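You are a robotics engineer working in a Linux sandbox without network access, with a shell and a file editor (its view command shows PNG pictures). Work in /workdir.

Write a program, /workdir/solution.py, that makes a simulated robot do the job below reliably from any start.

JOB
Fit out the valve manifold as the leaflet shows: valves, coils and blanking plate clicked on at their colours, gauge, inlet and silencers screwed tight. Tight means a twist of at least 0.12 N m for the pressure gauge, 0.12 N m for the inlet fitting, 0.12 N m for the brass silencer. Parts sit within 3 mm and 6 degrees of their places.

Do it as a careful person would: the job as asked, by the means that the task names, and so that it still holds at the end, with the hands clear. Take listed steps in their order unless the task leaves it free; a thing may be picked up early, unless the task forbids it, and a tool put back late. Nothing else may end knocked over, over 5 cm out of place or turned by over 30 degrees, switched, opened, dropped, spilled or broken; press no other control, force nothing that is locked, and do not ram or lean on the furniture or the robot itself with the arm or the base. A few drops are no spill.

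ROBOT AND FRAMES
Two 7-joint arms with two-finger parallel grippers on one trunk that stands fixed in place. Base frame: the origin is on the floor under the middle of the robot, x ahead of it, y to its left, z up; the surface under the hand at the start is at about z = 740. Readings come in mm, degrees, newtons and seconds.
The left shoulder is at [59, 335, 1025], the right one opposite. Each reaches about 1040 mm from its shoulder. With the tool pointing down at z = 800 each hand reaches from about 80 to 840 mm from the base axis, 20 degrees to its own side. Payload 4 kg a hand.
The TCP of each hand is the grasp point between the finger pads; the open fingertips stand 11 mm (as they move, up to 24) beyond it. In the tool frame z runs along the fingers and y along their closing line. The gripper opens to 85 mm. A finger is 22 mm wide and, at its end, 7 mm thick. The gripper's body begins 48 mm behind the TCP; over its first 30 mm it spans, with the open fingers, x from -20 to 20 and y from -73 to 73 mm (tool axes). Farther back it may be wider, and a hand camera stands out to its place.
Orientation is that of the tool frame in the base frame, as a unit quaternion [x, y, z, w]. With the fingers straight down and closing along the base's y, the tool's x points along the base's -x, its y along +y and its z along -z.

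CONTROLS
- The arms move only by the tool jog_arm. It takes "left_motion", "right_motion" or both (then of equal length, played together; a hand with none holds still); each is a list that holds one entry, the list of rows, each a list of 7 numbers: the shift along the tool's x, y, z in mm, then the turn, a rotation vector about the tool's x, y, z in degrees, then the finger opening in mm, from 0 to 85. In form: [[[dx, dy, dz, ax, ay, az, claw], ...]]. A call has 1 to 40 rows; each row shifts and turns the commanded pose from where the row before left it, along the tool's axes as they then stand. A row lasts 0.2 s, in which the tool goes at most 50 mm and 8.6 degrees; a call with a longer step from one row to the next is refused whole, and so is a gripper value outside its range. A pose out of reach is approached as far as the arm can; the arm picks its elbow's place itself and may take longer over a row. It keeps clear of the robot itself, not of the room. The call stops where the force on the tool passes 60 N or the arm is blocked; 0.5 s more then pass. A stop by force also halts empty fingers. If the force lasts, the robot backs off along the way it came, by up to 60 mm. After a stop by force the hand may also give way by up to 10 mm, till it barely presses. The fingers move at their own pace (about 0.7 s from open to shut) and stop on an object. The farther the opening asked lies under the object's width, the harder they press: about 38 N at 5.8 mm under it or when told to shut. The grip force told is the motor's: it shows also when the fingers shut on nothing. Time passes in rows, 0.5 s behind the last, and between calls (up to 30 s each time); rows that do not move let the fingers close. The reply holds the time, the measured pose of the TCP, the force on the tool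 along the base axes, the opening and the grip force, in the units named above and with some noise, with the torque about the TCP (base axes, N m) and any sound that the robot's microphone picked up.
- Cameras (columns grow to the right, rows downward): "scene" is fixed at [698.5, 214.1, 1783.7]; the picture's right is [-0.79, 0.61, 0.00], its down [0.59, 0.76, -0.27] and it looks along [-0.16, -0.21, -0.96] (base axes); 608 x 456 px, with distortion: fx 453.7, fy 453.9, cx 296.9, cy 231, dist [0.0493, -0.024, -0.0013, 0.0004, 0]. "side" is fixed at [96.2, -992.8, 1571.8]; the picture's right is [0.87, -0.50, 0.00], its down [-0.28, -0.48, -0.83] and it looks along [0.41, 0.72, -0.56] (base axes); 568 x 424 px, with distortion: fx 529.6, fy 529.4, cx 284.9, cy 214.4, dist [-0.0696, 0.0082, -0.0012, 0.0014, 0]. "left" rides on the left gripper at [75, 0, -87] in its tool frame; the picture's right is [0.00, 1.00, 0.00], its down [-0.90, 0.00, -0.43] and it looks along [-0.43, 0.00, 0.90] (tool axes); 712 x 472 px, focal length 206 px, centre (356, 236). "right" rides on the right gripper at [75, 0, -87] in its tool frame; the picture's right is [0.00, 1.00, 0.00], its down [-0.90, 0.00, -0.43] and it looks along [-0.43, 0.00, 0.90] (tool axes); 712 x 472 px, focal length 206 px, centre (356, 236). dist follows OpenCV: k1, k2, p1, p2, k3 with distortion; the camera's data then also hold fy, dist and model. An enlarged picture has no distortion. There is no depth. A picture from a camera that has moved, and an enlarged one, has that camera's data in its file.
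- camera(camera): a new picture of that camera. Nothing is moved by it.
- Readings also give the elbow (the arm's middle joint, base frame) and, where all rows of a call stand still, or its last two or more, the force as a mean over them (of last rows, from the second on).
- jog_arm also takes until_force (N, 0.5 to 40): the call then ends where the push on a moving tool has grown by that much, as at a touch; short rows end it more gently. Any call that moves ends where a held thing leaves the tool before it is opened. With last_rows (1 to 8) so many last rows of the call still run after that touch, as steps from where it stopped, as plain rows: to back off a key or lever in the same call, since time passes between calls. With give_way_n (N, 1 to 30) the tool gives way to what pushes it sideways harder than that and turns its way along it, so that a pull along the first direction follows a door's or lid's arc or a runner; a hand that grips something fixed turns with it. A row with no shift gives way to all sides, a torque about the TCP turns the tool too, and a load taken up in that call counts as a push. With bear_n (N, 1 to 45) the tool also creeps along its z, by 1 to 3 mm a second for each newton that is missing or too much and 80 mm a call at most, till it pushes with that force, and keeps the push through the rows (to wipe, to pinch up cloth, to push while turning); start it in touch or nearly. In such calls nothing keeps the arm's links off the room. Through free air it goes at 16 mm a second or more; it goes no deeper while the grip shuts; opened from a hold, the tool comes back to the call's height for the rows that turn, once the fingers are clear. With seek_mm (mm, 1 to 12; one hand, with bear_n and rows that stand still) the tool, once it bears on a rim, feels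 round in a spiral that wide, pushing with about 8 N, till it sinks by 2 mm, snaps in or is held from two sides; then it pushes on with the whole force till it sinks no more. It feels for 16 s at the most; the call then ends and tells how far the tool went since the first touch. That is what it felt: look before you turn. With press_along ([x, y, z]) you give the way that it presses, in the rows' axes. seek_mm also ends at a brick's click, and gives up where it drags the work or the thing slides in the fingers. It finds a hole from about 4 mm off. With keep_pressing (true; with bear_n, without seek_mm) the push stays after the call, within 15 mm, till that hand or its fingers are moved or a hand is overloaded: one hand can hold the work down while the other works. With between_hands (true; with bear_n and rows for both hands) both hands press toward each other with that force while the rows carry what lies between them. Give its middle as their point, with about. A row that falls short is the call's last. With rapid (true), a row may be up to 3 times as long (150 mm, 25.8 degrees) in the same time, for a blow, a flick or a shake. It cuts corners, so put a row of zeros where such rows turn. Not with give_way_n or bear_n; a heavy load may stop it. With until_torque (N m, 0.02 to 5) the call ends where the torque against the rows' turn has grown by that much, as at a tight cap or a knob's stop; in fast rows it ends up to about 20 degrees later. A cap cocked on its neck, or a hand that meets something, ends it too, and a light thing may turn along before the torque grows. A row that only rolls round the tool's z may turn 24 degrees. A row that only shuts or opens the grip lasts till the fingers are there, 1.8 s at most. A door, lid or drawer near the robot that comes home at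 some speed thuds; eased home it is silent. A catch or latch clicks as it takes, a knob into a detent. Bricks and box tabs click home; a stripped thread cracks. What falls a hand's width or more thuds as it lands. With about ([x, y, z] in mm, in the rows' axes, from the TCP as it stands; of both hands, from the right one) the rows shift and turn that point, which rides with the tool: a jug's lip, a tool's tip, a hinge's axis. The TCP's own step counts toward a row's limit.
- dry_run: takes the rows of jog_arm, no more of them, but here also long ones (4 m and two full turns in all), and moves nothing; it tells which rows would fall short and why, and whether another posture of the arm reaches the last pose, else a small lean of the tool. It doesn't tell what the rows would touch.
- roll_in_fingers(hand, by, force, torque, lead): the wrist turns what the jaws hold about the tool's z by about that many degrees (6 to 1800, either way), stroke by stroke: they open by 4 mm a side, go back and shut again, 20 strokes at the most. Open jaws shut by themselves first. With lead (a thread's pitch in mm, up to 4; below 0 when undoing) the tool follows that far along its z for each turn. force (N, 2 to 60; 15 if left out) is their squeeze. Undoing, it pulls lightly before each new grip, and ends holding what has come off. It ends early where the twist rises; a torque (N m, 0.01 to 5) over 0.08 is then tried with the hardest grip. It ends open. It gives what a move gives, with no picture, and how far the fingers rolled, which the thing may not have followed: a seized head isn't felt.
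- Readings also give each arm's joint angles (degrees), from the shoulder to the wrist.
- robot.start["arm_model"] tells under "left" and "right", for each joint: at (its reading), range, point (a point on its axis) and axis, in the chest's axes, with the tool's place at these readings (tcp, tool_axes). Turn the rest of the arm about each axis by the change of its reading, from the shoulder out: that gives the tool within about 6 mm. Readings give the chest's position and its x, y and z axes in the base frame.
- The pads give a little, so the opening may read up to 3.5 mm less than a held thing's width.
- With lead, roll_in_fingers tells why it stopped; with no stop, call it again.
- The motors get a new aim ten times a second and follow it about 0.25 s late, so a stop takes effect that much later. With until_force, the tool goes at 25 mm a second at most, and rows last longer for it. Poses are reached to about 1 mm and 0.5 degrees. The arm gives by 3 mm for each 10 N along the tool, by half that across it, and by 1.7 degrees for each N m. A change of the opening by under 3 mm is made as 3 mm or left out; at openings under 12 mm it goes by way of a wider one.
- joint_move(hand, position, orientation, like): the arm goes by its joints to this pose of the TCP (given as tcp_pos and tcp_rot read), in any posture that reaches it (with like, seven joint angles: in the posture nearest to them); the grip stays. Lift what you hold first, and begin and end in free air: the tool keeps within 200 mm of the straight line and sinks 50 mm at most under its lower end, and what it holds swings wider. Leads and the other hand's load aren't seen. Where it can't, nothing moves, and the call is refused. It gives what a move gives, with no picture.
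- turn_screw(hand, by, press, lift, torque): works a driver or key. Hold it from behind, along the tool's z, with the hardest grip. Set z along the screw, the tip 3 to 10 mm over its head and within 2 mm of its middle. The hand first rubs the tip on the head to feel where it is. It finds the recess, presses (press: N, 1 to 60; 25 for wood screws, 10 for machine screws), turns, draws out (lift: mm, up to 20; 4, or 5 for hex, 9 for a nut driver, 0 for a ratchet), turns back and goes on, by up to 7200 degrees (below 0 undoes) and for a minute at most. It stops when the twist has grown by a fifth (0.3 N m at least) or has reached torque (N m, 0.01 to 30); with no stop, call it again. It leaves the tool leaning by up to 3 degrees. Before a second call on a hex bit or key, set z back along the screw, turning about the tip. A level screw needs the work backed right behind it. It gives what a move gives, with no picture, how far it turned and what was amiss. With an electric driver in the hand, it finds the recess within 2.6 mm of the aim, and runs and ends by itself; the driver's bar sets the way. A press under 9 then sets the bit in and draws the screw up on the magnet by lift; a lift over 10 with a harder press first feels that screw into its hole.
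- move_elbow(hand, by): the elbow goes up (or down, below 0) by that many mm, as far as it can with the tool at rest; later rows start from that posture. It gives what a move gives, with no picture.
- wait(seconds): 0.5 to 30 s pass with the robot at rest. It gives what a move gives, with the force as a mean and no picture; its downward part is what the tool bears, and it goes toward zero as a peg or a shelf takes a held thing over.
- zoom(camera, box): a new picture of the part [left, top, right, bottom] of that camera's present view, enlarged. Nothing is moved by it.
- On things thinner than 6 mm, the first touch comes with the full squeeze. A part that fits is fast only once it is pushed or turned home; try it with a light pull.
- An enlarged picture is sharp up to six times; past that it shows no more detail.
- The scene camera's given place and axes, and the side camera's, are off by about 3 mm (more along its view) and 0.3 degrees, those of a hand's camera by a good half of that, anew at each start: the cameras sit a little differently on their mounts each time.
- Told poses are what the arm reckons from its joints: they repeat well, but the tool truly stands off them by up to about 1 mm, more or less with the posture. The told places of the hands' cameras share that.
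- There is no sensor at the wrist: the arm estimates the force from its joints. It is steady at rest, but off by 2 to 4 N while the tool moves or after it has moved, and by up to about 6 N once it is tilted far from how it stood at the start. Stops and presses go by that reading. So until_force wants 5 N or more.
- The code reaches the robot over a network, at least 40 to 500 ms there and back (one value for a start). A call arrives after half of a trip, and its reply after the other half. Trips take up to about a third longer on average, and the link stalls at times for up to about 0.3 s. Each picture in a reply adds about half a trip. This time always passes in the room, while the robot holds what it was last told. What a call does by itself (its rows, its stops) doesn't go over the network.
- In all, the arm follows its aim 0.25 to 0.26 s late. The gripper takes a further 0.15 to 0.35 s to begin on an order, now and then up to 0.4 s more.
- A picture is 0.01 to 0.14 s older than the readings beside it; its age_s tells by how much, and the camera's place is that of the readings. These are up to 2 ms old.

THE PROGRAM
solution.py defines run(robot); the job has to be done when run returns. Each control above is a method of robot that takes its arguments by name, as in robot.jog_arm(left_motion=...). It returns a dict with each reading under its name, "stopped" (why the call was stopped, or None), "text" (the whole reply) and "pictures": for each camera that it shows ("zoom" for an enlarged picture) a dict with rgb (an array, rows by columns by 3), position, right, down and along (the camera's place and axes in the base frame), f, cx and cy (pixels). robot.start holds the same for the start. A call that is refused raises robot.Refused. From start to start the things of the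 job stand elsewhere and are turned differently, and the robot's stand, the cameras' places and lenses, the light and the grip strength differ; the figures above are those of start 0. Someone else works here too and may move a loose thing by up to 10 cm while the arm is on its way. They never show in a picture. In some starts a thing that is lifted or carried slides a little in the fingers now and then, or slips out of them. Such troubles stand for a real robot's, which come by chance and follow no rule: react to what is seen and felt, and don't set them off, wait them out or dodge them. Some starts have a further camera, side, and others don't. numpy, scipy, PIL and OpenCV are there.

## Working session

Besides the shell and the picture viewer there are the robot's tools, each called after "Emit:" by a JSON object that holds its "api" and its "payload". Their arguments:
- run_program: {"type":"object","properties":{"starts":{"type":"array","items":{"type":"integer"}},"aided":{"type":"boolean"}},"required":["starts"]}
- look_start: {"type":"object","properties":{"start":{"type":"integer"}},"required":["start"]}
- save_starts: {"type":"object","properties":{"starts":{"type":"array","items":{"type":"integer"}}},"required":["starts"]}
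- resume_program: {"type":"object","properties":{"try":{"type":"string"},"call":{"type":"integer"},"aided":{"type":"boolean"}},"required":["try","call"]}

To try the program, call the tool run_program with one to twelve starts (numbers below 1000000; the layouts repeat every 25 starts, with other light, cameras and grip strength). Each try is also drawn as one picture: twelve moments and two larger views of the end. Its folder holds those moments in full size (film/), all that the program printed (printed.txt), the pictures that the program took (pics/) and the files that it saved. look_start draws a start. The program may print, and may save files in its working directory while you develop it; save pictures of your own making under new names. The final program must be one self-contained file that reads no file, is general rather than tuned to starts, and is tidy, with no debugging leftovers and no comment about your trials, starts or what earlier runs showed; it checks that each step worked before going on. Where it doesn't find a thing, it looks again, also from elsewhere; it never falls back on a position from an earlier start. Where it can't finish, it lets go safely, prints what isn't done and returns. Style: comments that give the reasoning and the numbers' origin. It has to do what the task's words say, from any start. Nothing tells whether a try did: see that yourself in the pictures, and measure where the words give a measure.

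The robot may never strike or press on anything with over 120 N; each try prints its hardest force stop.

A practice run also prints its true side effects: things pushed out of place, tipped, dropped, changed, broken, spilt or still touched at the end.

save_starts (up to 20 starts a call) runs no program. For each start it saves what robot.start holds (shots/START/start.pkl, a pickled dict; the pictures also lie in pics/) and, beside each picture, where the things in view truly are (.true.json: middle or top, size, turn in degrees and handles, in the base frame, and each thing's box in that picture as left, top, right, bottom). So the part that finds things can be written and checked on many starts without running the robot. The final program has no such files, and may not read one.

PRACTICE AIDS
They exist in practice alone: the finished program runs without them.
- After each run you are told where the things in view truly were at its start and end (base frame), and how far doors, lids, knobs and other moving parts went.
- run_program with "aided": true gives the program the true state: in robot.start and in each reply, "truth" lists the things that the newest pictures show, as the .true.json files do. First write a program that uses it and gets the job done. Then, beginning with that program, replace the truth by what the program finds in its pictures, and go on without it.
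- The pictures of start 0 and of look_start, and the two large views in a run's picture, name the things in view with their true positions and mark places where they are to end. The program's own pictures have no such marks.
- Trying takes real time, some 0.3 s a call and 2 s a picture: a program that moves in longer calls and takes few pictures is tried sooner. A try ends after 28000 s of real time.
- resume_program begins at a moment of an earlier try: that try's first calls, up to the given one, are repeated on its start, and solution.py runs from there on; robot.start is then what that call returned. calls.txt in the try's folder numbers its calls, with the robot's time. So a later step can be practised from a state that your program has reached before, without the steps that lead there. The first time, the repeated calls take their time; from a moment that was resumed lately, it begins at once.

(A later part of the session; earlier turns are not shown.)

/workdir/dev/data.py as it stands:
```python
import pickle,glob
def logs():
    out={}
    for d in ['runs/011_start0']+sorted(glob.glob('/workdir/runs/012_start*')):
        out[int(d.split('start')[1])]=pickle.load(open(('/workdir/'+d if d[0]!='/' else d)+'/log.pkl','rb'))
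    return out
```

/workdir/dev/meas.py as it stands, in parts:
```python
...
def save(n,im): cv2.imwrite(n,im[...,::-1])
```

View /workdir/v/a.png

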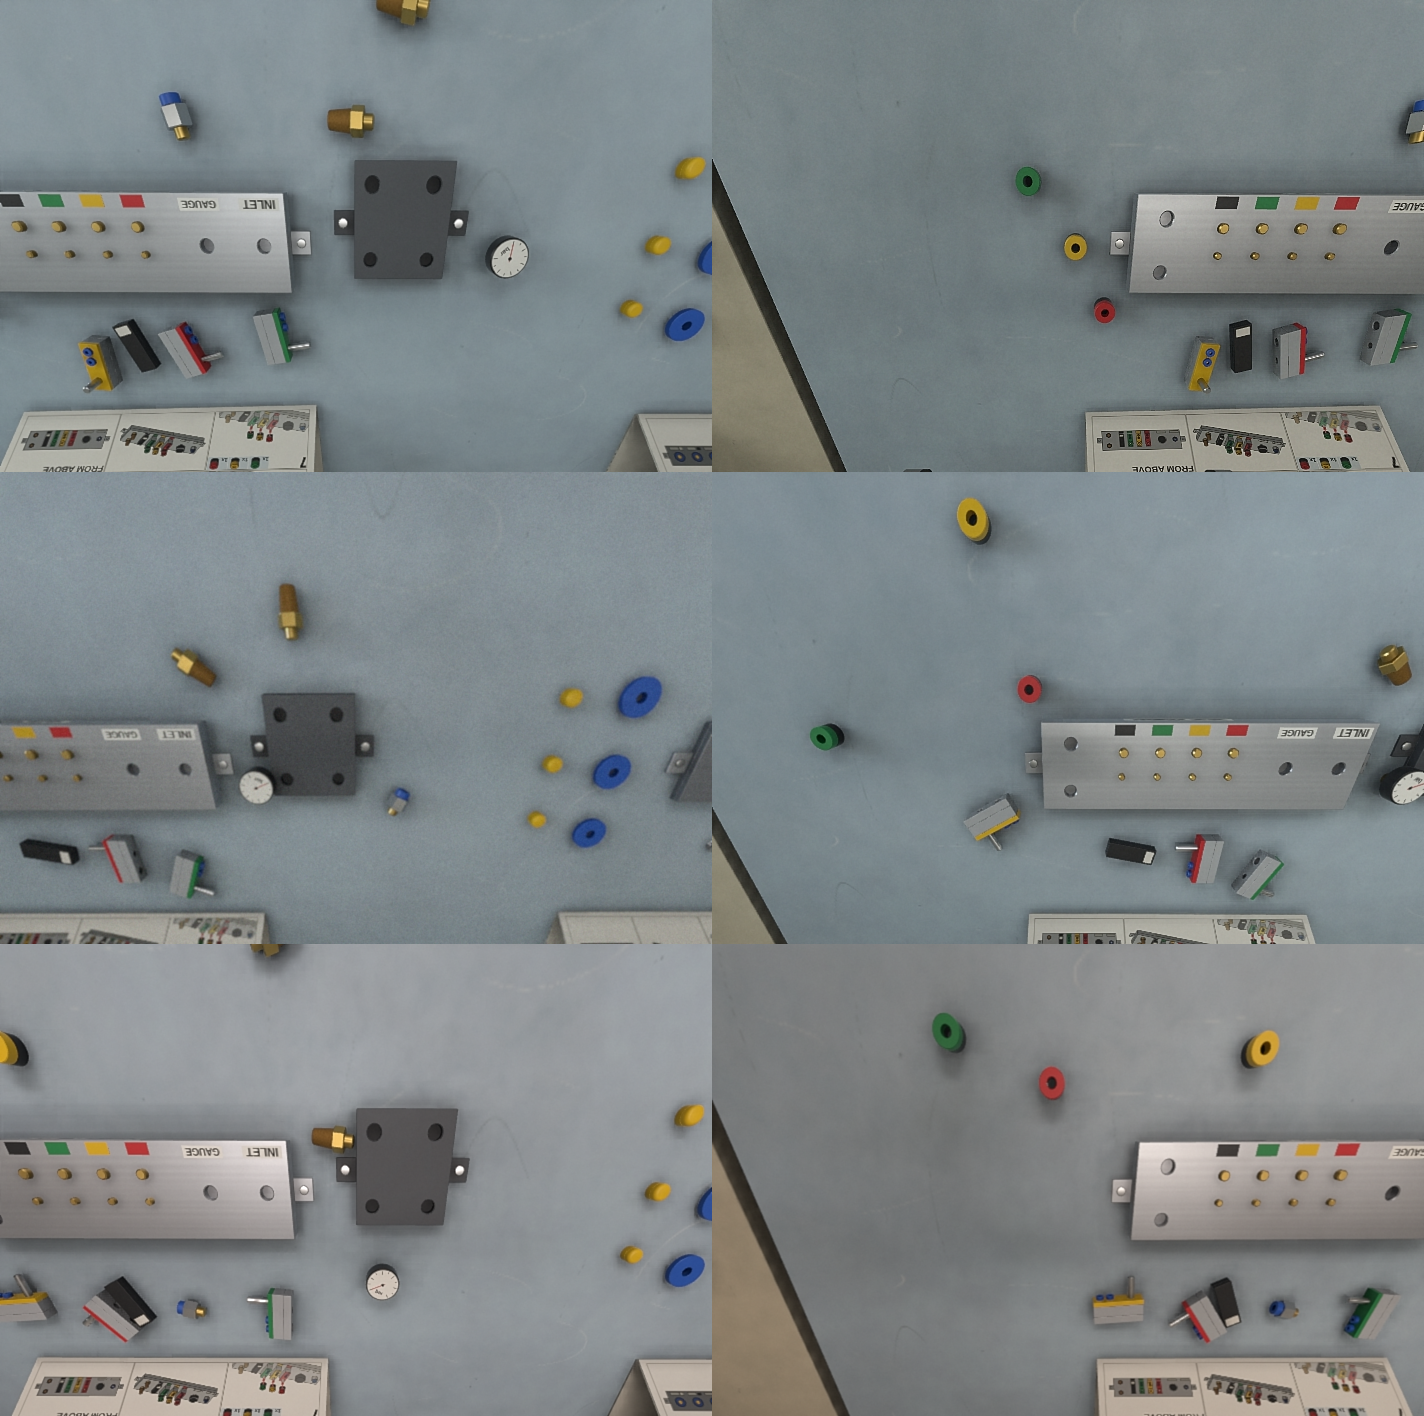

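```bash
cd /workdir && python -c "
import sys; sys.path.insert(0,'dev')
from data import logs
import numpy as np,cv2
L=logs()
rows=[]
for s in (1,2,4,8,9):
    r=[v['rgb'][236-130:236+130,356-130:356+130] for k,v in L[s].items() if k.startswith('part') and ('coil' not in k or 'red' in k)]
    r=[cv2.resize(i,None,fx=0.8,fy=0.8,interpolation=cv2.INTER_AREA) for i in r]
    rows.append(np.hstack(r))
cv2.imwrite('v/a.png',np.vstack(rows)[...,::-1])
ims=[np.hstack([L[s]['fingers_left']['rgb'],L[s]['fingers_right']['rgb']]) for s in (1,2)]
cv2.imwrite('v/b.png',np.vstack(ims)[...,::-1])
"
```

```text
(no output)
```

View /workdir/v/a.png

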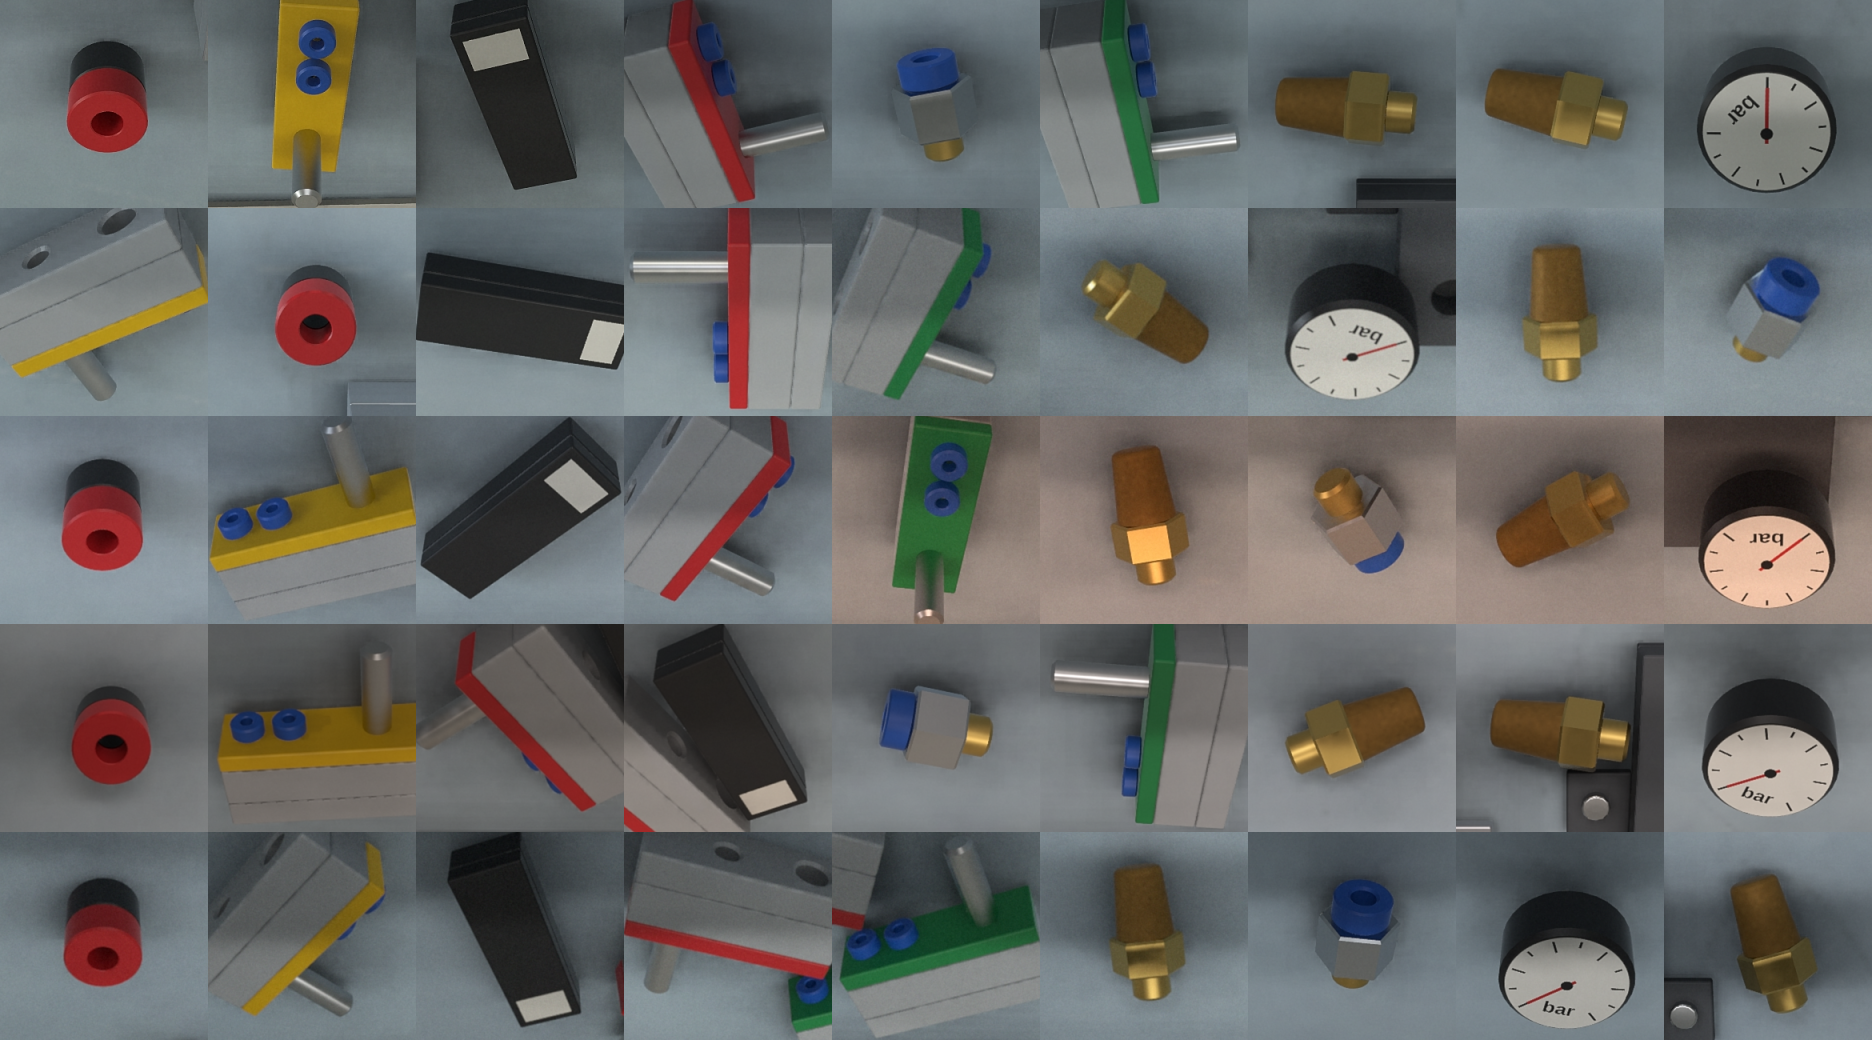

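View /workdir/v/b.png

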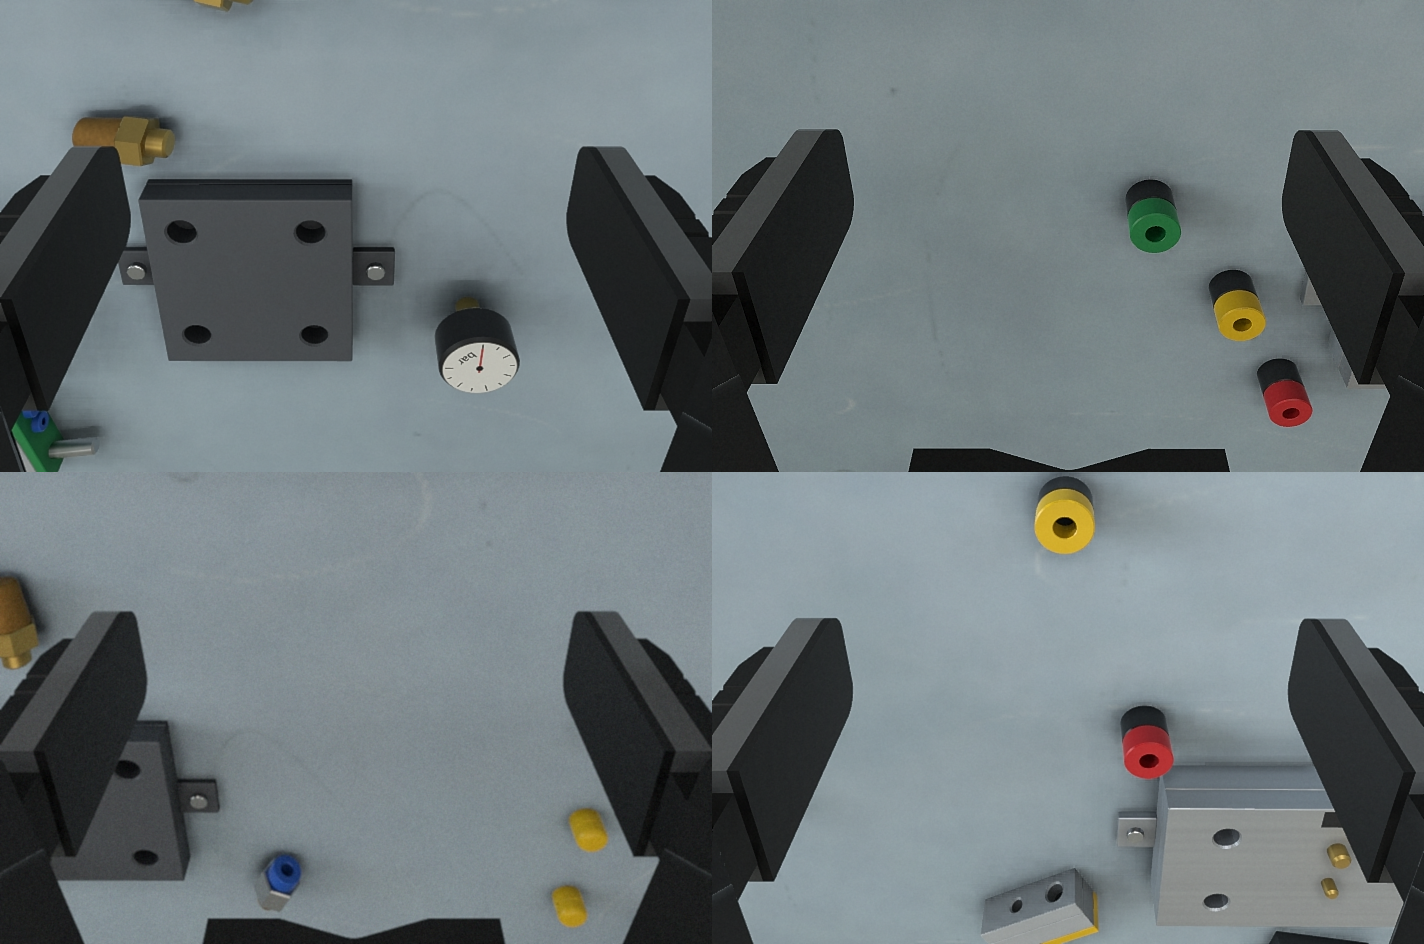

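```bash
cd /workdir && python -c "
import pickle,numpy as np
s=pickle.load(open('shots/0/start.pkl','rb'))
for side in('left','right'):
    m=s['arm_model'][side]
    for k,v in m.items(): print(side,k,np.round(v,2).tolist())
print({k:(v if k!='rgb' else v.shape) for k,v in s['pictures']['left'].items()})
import sys; sys.path.insert(0,'dev')
from data import logs
from scipy.spatial.transform import Rotation as R
for n,l in logs().items():
  for k in('fingers_left','fingers_right'):
    c=l[k]; T=c['T']; print(n,k,np.round(T[:3,:3].T@(c['position']-T[:3,3]),2),np.round(T[:3,:3].T@c['along'],4),round(c['f'],1),c['w'],np.median(l['survey_'+c['side']]['rgb'].reshape(-1,3),0),np.median(c['rgb'].reshape(-1,3),0))
"
python - <<'E'
import sys; sys.path.insert(0,'/workdir/dev')
from data import logs
from meas import *
L=logs(); c=L[1]['fingers_right']; im=c['rgb'][100:420,540:712]
g=(255*(im/255.)**0.5).astype(np.uint8)
import pickle
l=pickle.load(open('/workdir/runs/004_start0/log.pkl','rb')); print(list(l.keys()))
l=pickle.load(open('/workdir/runs/005_start0/log.pkl','rb')); print(list(l.keys()))
for r in ('007','008','009','010'):
    l=pickle.load(open('/workdir/runs/%s_start0/log.pkl'%r,'rb')); print(r,list(l.keys()))
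save('/workdir/v/a.png',cv2.resize(g,None,fx=3,fy=3,interpolation=cv2.INTER_CUBIC))
E
```

```text
left at [-5.53, 28.21, -38.05, 78.55, 17.25, 79.05, 147.62]
left range [[-175.0, 175.0], [-126.0, 126.0], [-175.0, 175.0], [2.0, 145.0], [-175.0, 175.0], [-117.0, 117.0], [-175.0, 175.0]]
left point [[60.0, 330.0, -128.4], [59.5, 335.3, 0.0], [157.9, 351.3, 185.4], [253.9, 355.5, 372.6], [423.6, 240.4, 334.9], [511.3, 184.5, 314.8], [511.2, 184.3, 147.3]]
left axis [[0.0, 0.0, -1.0], [-0.1, 1.0, 0.0], [0.47, 0.05, 0.88], [0.46, 0.84, -0.29], [0.83, -0.53, -0.19], [0.54, 0.84, -0.0], [-0.0, -0.0, -1.0]]
['man_all', 'man_all_full', 'man_r', 'man_r_full', 'man_m', 'man_m_full', 'man_l', 'man_l_full', 'man_m_obl', 'man_m_obl_full', 'inlet', 'inlet_full', 'inlet_obl', 'inlet_obl_full', 'rvalve', 'rvalve_full', 'rvalve_obl', 'rvalve_obl_full', 'plate', 'plate_full', 'ycoil', 'ycoil_full', 'ycoil_obl', 'ycoil_obl_full', 'holder', 'holder_full', 'holder_obl', 'holder_obl_full', 'sil', 'sil_full', 'gauge', 'gauge_full', 'gauge_obl', 'gauge_obl_full', 'gvalve_obl', 'gvalve_obl_full']
['side', 'side2', 'front', 'front85', 'front64', 'front40', 'front22', 'front0']
007 ['pre', 'held', 'above', 'above2', 'touch', 'released', 'standing', 'gripped', 'stroke0', 'stroke1', 'stroke2', 'stroke3', 'over']
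008 ['tight', 'tight2', 'more2', 'more5', 'more8', 'pre', 'held', 'above2', 'touch', 'released', 'standing', 'held2', 'vabove', 'vtouch', 'vpressed', 'vdone']
009 ['vtouch', 'v1', 'v3', 'v5', 'v7', 'vpull', 'vdone', 'cheld', 'cabove', 'cabove2', 'ctouch', 'cseek', 'cdone']
010 ['vp', 'vdone', 'ctouch', 'cp', 'cpull', 'cdone', 'plate', 'pheld', 'ptouch', 'pp', 'pdone']Traceback (most recent call last):
  File "<string>", line 6, in <module>
    for k,v in m.items(): print(side,k,np.round(v,2).tolist())
                                       ~~~~~~~~^^^^^
    return _wrapfunc(a, 'round', decimals=decimals, out=out)
    return _wrapit(obj, method, *args, **kwds)
    result = getattr(arr, method)(*args, **kwds)
numpy._core._exceptions._UFuncOutputCastingError: Cannot cast ufunc 'multiply' output from dtype('float64') to dtype('bool') with casting rule 'same_kind'
```

View /workdir/v/a.png

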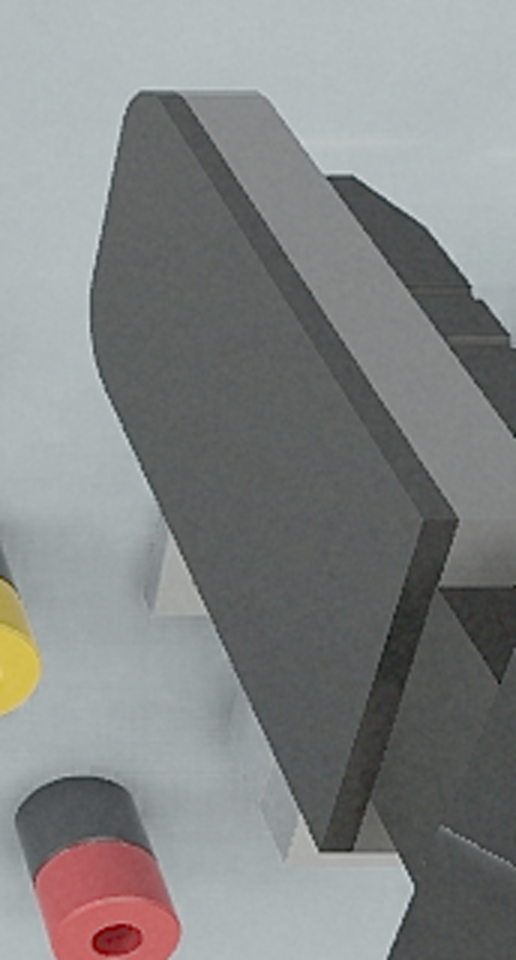

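```bash
cd /workdir && cat > src/a_head.py <<'E'
"""Fit out the valve manifold.

Each part is found in the hand cameras' pictures by matching a small solid model, carried to its
seat (by way of a free spot on the table where it has to be turned or handed over), and then
screwed tight or pressed until it clicks. Lengths are in mm, angles in degrees, forces in N.
"""
from dataclasses import dataclass, field
from itertools import product

import cv2
import numpy as np
from scipy.spatial.transform import Rotation

X, Y, Z = np.eye(3)


# ------------------------------------------------------------------ poses, as 4 x 4 matrices

def unit(v):
    return np.asarray(v, float) / np.linalg.norm(v, axis=-1, keepdims=True)


def pose(axes=np.eye(3), place=(0, 0, 0)):
    matrix = np.eye(4)
    matrix[:3, :3], matrix[:3, 3] = axes, place
    return matrix


def shift(*by):
    return pose(place=np.ravel(by))


def turn(vector):
    return pose(Rotation.from_rotvec(vector, degrees=True).as_matrix())


def turn_of(matrix):
    return Rotation.from_matrix(matrix[..., :3, :3]).as_rotvec(degrees=True)


def swing(source, target):
    """The shortest turn that takes one direction to another."""
    return pose(Rotation.align_vectors([target], [source])[0].as_matrix())


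def about(point, motion):
    return shift(point) @ motion @ shift(-np.asarray(point))


def apply(matrix, points):
    return np.asarray(points, float) @ matrix[:3, :3].T + matrix[:3, 3]


def gap(a, b):
    """Distance and angle between two poses."""
    return np.linalg.norm(a[:3, 3] - b[:3, 3]), np.linalg.norm(turn_of(inv(a) @ b))


inv = np.linalg.inv

E
cat > src/b_shapes.py <<'E'

# ------------------------------------------------------------------ what things look like

# Mean and spread of (log red/green, log blue/green, log brightness), all taken relative to the
# table top, which cancels a camera's colour cast. Sampled from hand-camera pictures.
COLOURS = {
    "table": ((0.00, 0.00, -0.10), (0.04, 0.04, 0.25)),
    "grey": ((0.06, -0.05, -0.10), (0.06, 0.06, 0.35)),
    "white": ((0.11, -0.12, 0.25), (0.06, 0.07, 0.25)),
    "dark": ((0.07, -0.03, -0.60), (0.06, 0.06, 0.25)),
    "black": ((0.07, -0.05, -1.10), (0.08, 0.08, 0.35)),
    "red": ((1.05, 0.00, -0.35), (0.20, 0.10, 0.35)),
    "yellow": ((0.30, -1.20, -0.10), (0.08, 0.25, 0.30)),
    "green": ((-0.70, -0.50, -0.50), (0.20, 0.12, 0.30)),
    "blue": ((-0.40, 0.45, -0.40), (0.15, 0.12, 0.30)),
    "brass": ((0.28, -0.60, -0.35), (0.09, 0.18, 0.40)),
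    "brown": ((0.48, -0.62, -0.55), (0.09, 0.18, 0.30)),
}
INDEX = {name: i for i, name in enumerate(COLOURS)}


def oblong(length, width):
    return np.array([(1, 1), (-1, 1), (-1, -1), (1, -1)]) * (length / 2, width / 2)


def disc(diameter, corners=24):
    angles = np.arange(corners) * 2 * np.pi / corners
    return np.c_[np.cos(angles), np.sin(angles)] * diameter / 2


def hexagon(flats):
    return disc(flats / np.cos(np.pi / 6), 6)


def solid(colour, section, bottom, top, at=(0, 0), taper=1.0):
    """A convex prism along z, as its colour and its corners."""
    rings = [np.c_[section * scale + at, np.full(len(section), z)]
             for z, scale in ((bottom, 1.0), (top, taper))]
    return INDEX[colour], np.vstack(rings)


@dataclass
class Grip:
    """A line through a part along which the pads can close on it."""
    point: tuple
    axis: np.ndarray
    width: float
    depths: tuple        # how far the fingertips may pass the point, best first
    cost: float = 0.0


@dataclass(eq=False)
class Shape:
    key: str             # the colour by which the thing is first spotted
    solids: list
    downs: list = field(default_factory=lambda: [-Z])   # what can point down when it rests
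    sides: int = 1       # how many turns about z look alike
    grips: list = field(default_factory=list)

    def __post_init__(self):
        self.corners = np.vstack([corners for _, corners in self.solids])
        self.height = self.corners[:, 2].max()
        self.middle = Z * self.height / 2
        self.radius = np.linalg.norm(self.corners - self.middle, axis=1).max()
        self.rests = []
        for down in self.downs:
            laid = swing(down, -Z) @ shift(-self.middle)
            self.rests.append(shift(0, 0, -apply(laid, self.corners)[:, 2].min()) @ laid)


# All sizes were measured in enlarged pictures. A part's origin is under its foot, z is up as
# mounted, and x points to the back of the manifold.
ROUND = 24
STUD = solid("brass", disc(13), 0, 9)
SILENCER = Shape(
    "brown", [STUD, solid("brass", hexagon(21), 9, 20), solid("brown", disc(18), 20, 43, taper=0.78)],
    downs=[unit((0, -1, 0.15)), -Z, Z], sides=6)
INLET = Shape(
    "blue", [STUD, solid("grey", hexagon(22), 9, 25), solid("blue", disc(18), 25, 33)],
    downs=[-Y, -Z, Z], sides=6)
GAUGE = Shape(
    "black", [STUD, solid("brass", hexagon(19), 9, 19), solid("black", disc(40), 19, 39),
              solid("white", disc(37), 39, 39)],
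    downs=[-Z, Z, -Y], sides=ROUND)
PLATE = Shape(
    "black", [solid("black", oblong(64, 22), 0, 16), solid("white", oblong(11, 17), 16, 16, (-24, 0))],
    downs=[-Z, Y, -Y, Z])


def valve(colour):
    return Shape(
        colour, [solid("grey", oblong(64, 22), 0, 25), solid(colour, oblong(64, 22), 25, 30),
                 solid("blue", disc(10), 30, 35, (-25, 0)), solid("blue", disc(10), 30, 35, (-12, 0)),
                 solid("grey", disc(8), 30, 58, (17, 0))],
        downs=[-Z, Y, -Y, X, -X])


def coil(colour):
    return Shape(
        colour, [solid("black", disc(24), 0, 13), solid(colour, disc(24), 13, 26)],
        downs=[-Z, Z, -Y], sides=ROUND)


# The manifold's origin is on the table under its middle; x points back and y to the left.
DECK = 28
STATIONS = {"red": 30, "yellow": -10, "green": -50, "black": -90}
PORTS = {"inlet": (0, 155), "gauge": (0, 95), "rear": (26, -148), "front": (-26, -148)}
MANIFOLD = Shape("red", [
    solid("grey", oblong(95, 360), 0, DECK),
    *(solid("grey", oblong(20, 20), 0, 5, (0, y)) for y in (-190, 190)),
    *(solid("dark", disc(15.4), DECK, DECK, at) for at in PORTS.values()),
    *(solid(colour, oblong(11, 22), DECK, DECK, (-40.5, y)) for colour, y in STATIONS.items()),
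    *(solid("brass", disc(size), DECK, DECK + 8, (x, y))
      for y in STATIONS.values() for x, size in ((-18, 10), (8, 7)))])
HOLDER = Shape("dark", [
    solid("dark", oblong(110, 100), 0, 17),
    *(solid("dark", oblong(20, 20), 0, 5, (0, y)) for y in (-60, 60)),
    *(solid("black", disc(14), 17, 17, at) for at in oblong(70, 62))])


def tip(opening):
    """How far the fingertips stand beyond the TCP: they swing on links 57 mm long."""
    return np.sqrt(57.15 ** 2 - (opening / 2 - 4.9) ** 2) - 32.2


def pads(opening):
    """The two pads in the tool frame: 22 x 38 x 7 with the front corners rounded."""
    rounding = 5.0
    face = [(side * (11 - rounding + rounding * np.cos(a)), rounding * (np.sin(a) - 1))
            for side in (1, -1) for a in np.radians(range(0, 91, 15))] + [(11, -38), (-11, -38)]
    return Shape("black", [
        (INDEX["black"], np.array([(x, side * (opening / 2 + y), tip(opening) + z)
                                   for x, z in face for y in (0, 7)])) for side in (1, -1)])

E
cat > src/c_see.py <<'E'

# ------------------------------------------------------------------ seeing

class Picture:
    """A picture, its camera, and how well each pixel suits each of the COLOURS."""

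    def __init__(self, rgb, eye, focal, centre, tint):
        self.rgb, self.eye, self.focal, self.centre, self.tint = rgb, eye, focal, centre, tint
        self.smooth = cv2.GaussianBlur(rgb.astype(np.float32), (0, 0), 0.8)
        # The offset keeps the grain of black things from reading as colour.
        logs = np.log((self.smooth + 20) / (tint + 20)).astype(np.float32)
        bright = logs.max(2)
        # The table or the manifold always fills the brighter part of a picture.
        self.features = np.dstack([logs[..., 0] - logs[..., 1], logs[..., 2] - logs[..., 1],
                                   bright - np.percentile(bright[::4, ::4], 75)])
        misfit = [np.square((self.features - np.float32(mean)) / np.float32(spread)).sum(2)
                  for mean, spread in COLOURS.values()]
        self.suits = 1 / (1 + np.square(np.array(misfit) / 6))

    def shrunk(self, by):
        size = np.maximum(np.rint(np.array(self.rgb.shape[1::-1]) * by), 1).astype(int)
        rgb = cv2.resize(self.rgb, size, interpolation=cv2.INTER_AREA)
        return Picture(rgb, self.eye, self.focal * by, (self.centre + 0.5) * by - 0.5, self.tint)

    def project(self, points):
        local = (points - self.eye[:3, 3]) @ self.eye[:3, :3]
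        return self.centre + self.focal * local[..., :2] / np.maximum(local[..., 2:], 1.0)

    def on_level(self, pixels, height):
        slopes = (np.asarray(pixels, float) - self.centre) / self.focal
        rays = slopes @ self.eye[:3, :2].T + self.eye[:3, 2]
        return self.eye[:3, 3] + rays * (height - self.eye[2, 3]) / np.minimum(rays[..., 2:], -0.05)

    def scale(self, point):
        """Pixels to the mm at that point."""
        return self.focal / max((point - self.eye[:3, 3]) @ self.eye[:3, 2], 1.0)

    def shows(self, points, margin=0):
        pixels = self.project(points)
        return ((pixels >= margin) & (pixels <= np.array(self.rgb.shape[1::-1]) - 1 - margin)).all(-1)

    def outlines(self, shape, place):
        """Colour, corners and pixels of each solid's outline, from the hindmost to the foremost."""
        level = apply(inv(place), self.eye[:3, 3])[2]
        found = []
        for colour, corners in shape.solids:
            low, high = corners[:, 2].min(), corners[:, 2].max()
            points = apply(place, corners)
            pixels = self.project(points)
            hull = cv2.convexHull(pixels.astype(np.float32), returnPoints=False)[:, 0]
            depth = max(low - level, level - high, 0), abs(level - (low + high) / 2)
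            found.append((depth, colour, points[hull], pixels[hull]))
        return [entry[1:] for entry in sorted(found, key=lambda entry: entry[0], reverse=True)]

    def paint(self, bodies):
        """The colour that each pixel would have if only these (shape, pose) pairs were there."""
        canvas = np.zeros(self.rgb.shape[:2], np.uint8)
        for shape, place in bodies:
            for colour, _, pixels in self.outlines(shape, place):
                fill(canvas, pixels, colour)
        return canvas


def fill(canvas, polygon, value):
    cv2.fillConvexPoly(canvas, np.rint(np.clip(polygon, -3e4, 3e4) * 8).astype(np.int32), value, shift=3)


def sample(image, pixels, method=cv2.INTER_LINEAR):
    return cv2.remap(image, pixels.astype(np.float32), None, method, borderMode=cv2.BORDER_REPLICATE)


def evidence(picture, known):
    """Per colour and pixel: how much better that colour explains the pixel than what is known."""
    logs = np.log(picture.suits + 0.03)
    explained = np.take_along_axis(logs, picture.paint(known)[None].astype(int), 0)[0]
    return logs - np.maximum(explained, logs[INDEX["table"]])


def match(picture, gains, shape, poses, reach):
    """Slide each pose's drawing by up to `reach` mm; give (score in mm2, pose), best first."""
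    scale = picture.scale(apply(poses[0], shape.middle))
    half, slide = int(1.5 * shape.radius * scale) + 2, int(reach * scale) + 1
    corner = np.rint(picture.project(apply(poses[0], shape.middle))).astype(int) - half
    size = 2 * (half + slide)
    move = np.c_[np.eye(2), slide - corner]
    windows = {colour: cv2.warpAffine(gains[colour], move, (size, size)) for colour, _ in shape.solids}
    results = []
    for place in poses:
        drawing = np.zeros((2 * half, 2 * half), np.uint8)
        for colour, _, pixels in picture.outlines(shape, place):
            fill(drawing, pixels - corner, colour)
        scores = sum(cv2.matchTemplate(window, np.float32(drawing == colour), cv2.TM_CCORR)
                     for colour, window in windows.items())
        _, score, _, best = cv2.minMaxLoc(scores)
        middle = apply(place, shape.middle)
        moved = picture.on_level(picture.project(middle) + best - slide, middle[2])
        results.append((score / scale ** 2, shift(moved - middle) @ place))
    return sorted(results, key=lambda result: -result[0])


def edge_points(picture, shape, place, hidden):
    """Points on the visible outlines, their outward normals, and the colours on either side."""
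    outlines = picture.outlines(shape, place)
    owners = np.zeros(picture.rgb.shape[:2], np.uint8)
    spacing = max(4.0, picture.scale(apply(place, shape.middle)))
    points, normals, numbers = [], [], []
    for number, (_, corners, pixels) in enumerate(outlines, 1):
        fill(owners, pixels, number)
        sides = np.roll(pixels, -1, 0) - pixels
        ends = np.r_[0, np.cumsum(np.linalg.norm(sides, axis=1))]
        steps = np.interp(np.arange(spacing / 2, min(ends[-1], 2e4), spacing), ends, range(len(ends)))
        side, share = steps.astype(int), (steps % 1)[:, None]
        points.append(corners[side] * (1 - share) + np.roll(corners, -1, 0)[side] * share)
        normals.append(unit(sides[side, ::-1] * (1, -1)))
        numbers.append(np.full(len(side), number))
    points, normals, numbers = map(np.concatenate, (points, normals, numbers))
    pixels = picture.project(points)
    colours = np.array([INDEX["table"]] + [colour for colour, _, _ in outlines])
    inner, outer = (sample(owners, (pixels + by * normals)[None], cv2.INTER_NEAREST)[0] for by in (-2, 2.5))
    keep = ((inner == numbers) & (outer < numbers) & (colours[inner] != colours[outer])
            & picture.shows(points, 4) & (sample(hidden, pixels[None], cv2.INTER_NEAREST)[0] == 0))
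    return points[keep], normals[keep], colours[inner[keep]], colours[outer[keep]]


def find_edges(picture, points, normals, inner, outer, window):
    """Along each normal, the offset in pixels and the strength of the likeliest edge."""
    offsets = np.arange(-int(window) - 4, int(window) + 5)
    line = picture.project(points)[:, None] + offsets[:, None] * normals[:, None]
    profile = np.sqrt(sample(picture.smooth, line) + 20)
    slope = np.linalg.norm(np.gradient(profile, axis=1), axis=2)
    suits = np.array([sample(layer, line) for layer in picture.suits])
    rows = np.arange(len(points))
    inside = suits[inner, rows]
    # Beyond the thing there may be anything, so it is enough that its own colour ends.
    outside = np.maximum(suits[outer, rows], (1 - inside) * (outer == INDEX["table"])[:, None])
    sides = np.roll(inside, 3, 1) * np.roll(outside, -3, 1)
    peaks = (slope >= np.roll(slope, 1, 1)) & (slope >= np.roll(slope, -1, 1)) & (abs(offsets) <= window + 1)
    strength = np.tanh(slope / 0.25) * np.sqrt(sides) * peaks
    best = (strength * np.exp(-np.square(offsets / window) / 2))[:, 1:-1].argmax(1) + 1
    before, at, after = (slope[rows, best + k] for k in (-1, 0, 1))
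    between = np.clip((after - before) / (2 * (2 * at - before - after) + 1e-6), -0.5, 0.5)
    return offsets[best] + between, strength[rows, best]


def fit(picture, shape, place, spread, covers=(), axes=np.eye(3), reach=4.0):
    """Pull a pose onto the picture's edges; give it and the share of its outline that was found.

    `spread` tells how far the pose may be off: three shifts and three turns along `axes`.
    `covers` are bodies that may hide the thing.
    """
    hidden = cv2.dilate(picture.paint(covers), np.ones((7, 7), np.uint8))
    stiffness = np.diag(1 / np.square(np.maximum(spread, 1e-3)))
    total, quality = np.zeros(6), 0.0
    for share in (1, 1, 0.6, 0.4, 0.25, 0.15, 0.15):
        points, normals, inner, outer = edge_points(picture, shape, place, hidden)
        if len(points) < 10:
            return place, 0.0
        scale = picture.scale(points.mean(0))
        window = max(reach * share * scale, 2.0)
        offsets, strength = find_edges(picture, points, normals, inner, outer, window)
        middle = apply(place, shape.middle)
        motions = [*axes.T, *(np.radians(np.cross(axis, points - middle)) for axis in axes.T)]
        pixels = picture.project(points)
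        slopes = np.array([((picture.project(points + 0.1 * motion) - pixels) * normals).sum(1) / 0.1
                           for motion in motions]).T
        step = np.zeros(6)
        for _ in range(5):
            misses = offsets - slopes @ step
            weights = strength / (1 + np.square(misses / (0.4 * window))) ** 2
            # Neighbouring points err together, so each counts as good to only 0.5 mm.
            weighted = slopes.T * weights / (0.5 * scale) ** 2
            step = np.linalg.solve(weighted @ slopes + stiffness, weighted @ offsets - stiffness @ total)
        total += step
        place = shift(axes @ step[:3]) @ about(middle, turn(axes @ step[3:])) @ place
        quality = np.mean(strength / (1 + (misses / max(0.5 * scale, 1.0)) ** 4))
    return place, quality

E
cat > dev/core.py <<'E'
import sys,glob
src=''.join(open(f).read() for f in sorted(glob.glob('/workdir/src/[a-e]_*.py')))
exec(compile(src,'core','exec'))
np.set_printoptions(precision=2,suppress=True,linewidth=200)
def mkpic(c,tint,off=np.zeros(3)):
    eye=pose(np.column_stack([c['right'],c['down'],c['along']]),c['position']+(c['T'][:3,:3]@off if c.get('T') is not None else 0))
    return Picture(c['rgb'],eye,c['f'],np.array([c['cx'],c['cy']])-0.5,tint)
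def overlay(pic,bodies,k=1):
    im=cv2.resize(pic.rgb,None,fx=k,fy=k,interpolation=cv2.INTER_CUBIC).copy()
    for sh,pl in bodies:
        P,N,i,o=edge_points(pic,sh,pl,np.zeros(pic.rgb.shape[:2],np.uint8))
        for p in pic.project(P): cv2.circle(im,tuple(np.rint(((p+0.5)*k-0.5)*8).astype(int).tolist()),6,(255,0,255),-1,cv2.LINE_AA,3)
    return im
def tile(ims,cols,out='/workdir/v/a.png',k=1):
    h=max(i.shape[0] for i in ims); w=max(i.shape[1] for i in ims); rows=-(-len(ims)//cols)
    W=np.zeros((rows*h,cols*w,3),np.uint8)
    for n,i in enumerate(ims): W[n//cols*h:n//cols*h+i.shape[0],n%cols*w:n%cols*w+i.shape[1]]=i
    if k!=1: W=cv2.resize(W,None,fx=k,fy=k,interpolation=cv2.INTER_AREA)
    cv2.imwrite(out,W[...,::-1])
def shape_of(name):
    w=name.split()
    if w[-1]=='valve': return valve(w[0])
    if w[-1]=='coil': return coil(w[0])
    return {'brass silencer':SILENCER,'inlet fitting':INLET,'pressure gauge':GAUGE,'blanking plate':PLATE}.get(name)
E
cat > dev/t1.py <<'E'
import sys; sys.path.insert(0,'/workdir/dev')
from core import *
from data import logs
import time
L=logs(); ims=[]; offs=[]
for n,l in L.items():
  for side in('left','right'):
    tint=np.median(l['survey_'+side]['rgb'].reshape(-1,3),0)
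    c=l['fingers_'+side]; pic=mkpic(c,tint); P=pads(c['w']); t=time.time()
    pl,q=fit(pic,P,c['T'],(3,3,3,0,0,0),axes=c['T'][:3,:3],reach=5)
    off=-(inv(c['T'])@pl)[:3,3]; offs.append(off)
    print(n,side,tint,off,round(q,2),round(time.time()-t,2),c['T'][:3,:3].T@(c['position']-c['T'][:3,3]),c['f'])
    if n in(1,2): ims.append(overlay(pic,[(P,pl)]))
print(np.mean(offs,0),np.std(offs,0))
tile(ims,2)
E
python dev/t1.py
```

```text
0 left [132. 145. 156.] [-1.61 -0.26  2.52] 0.64 0.04 [ 74.57  -0.05 -88.35] 612.2
0 right [112. 118. 126.] [ 0.66 -0.7   0.73] 0.61 0.03 [ 75.    0.6 -87. ] 612.2
1 left [127. 140. 144.] [-1.49  1.58  4.77] 0.7 0.03 [ 75.18  -0.38 -88.25] 612.2
1 right [115. 125. 126.] [-2.3  -0.51  0.27] 0.69 0.03 [ 74.6    0.25 -86.8 ] 612.2
2 left [127. 137. 142.] [ 1.28  0.84 -0.21] 0.58 0.04 [ 74.33  -0.73 -88.45] 612.2
2 right [125. 138. 142.] [-1.04 -1.26  3.5 ] 0.7 0.03 [ 74.87   0.7  -86.95] 612.2
3 left [141. 151. 154.] [-0.41 -0.49 -0.77] 0.6 0.03 [ 75.42   0.22 -88.05] 612.2
3 right [124. 142. 150.] [ 0.21  0.07 -1.27] 0.63 0.04 [ 75.4   -0.62 -86.7 ] 612.2
4 left [168. 149. 138.] [ 0.1  -0.8   1.65] 0.61 0.03 [ 74.67  -0.02 -88.45] 612.2
4 right [136. 148. 156.] [-2.32 -0.4   1.03] 0.68 0.03 [ 75.07   0.28 -86.95] 612.2
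5 left [137. 154. 161.] [ 2.09 -2.23 -0.71] 0.58 0.03 [ 75.45  -0.03 -88.5 ] 612.2
5 right [143. 160. 170.] [-1.03  1.05  2.25] 0.69 0.03 [ 74.8  -0.  -87.1] 612.2
7 left [126. 137. 141.] [-0.19 -0.91  0.46] 0.58 0.03 [ 74.9   0.4 -88.7] 612.2
7 right [109. 124. 133.] [-1.74  1.38  1.52] 0.64 0.03 [ 75.53  -0.25 -86.75] 612.2
8 left [145. 149. 152.] [-1.22 -0.07  2.71] 0.64 0.03 [ 75.68  -0.07 -88.45] 612.2
8 right [125. 126. 125.] [ 0.85 -0.87  0.23] 0.63 0.04 [ 75.58  -0.57 -86.85] 612.2
9 left [138. 149. 157.] [0.42 0.09 1.43] 0.6 0.03 [ 74.77  -0.67 -87.95] 612.2
9 right [117. 127. 132.] [ 0.68  0.47 -4.04] 0.57 0.03 [ 74.45   0.5  -87.1 ] 612.2
[-0.39 -0.17  0.89] [1.23 0.94 1.94]
```

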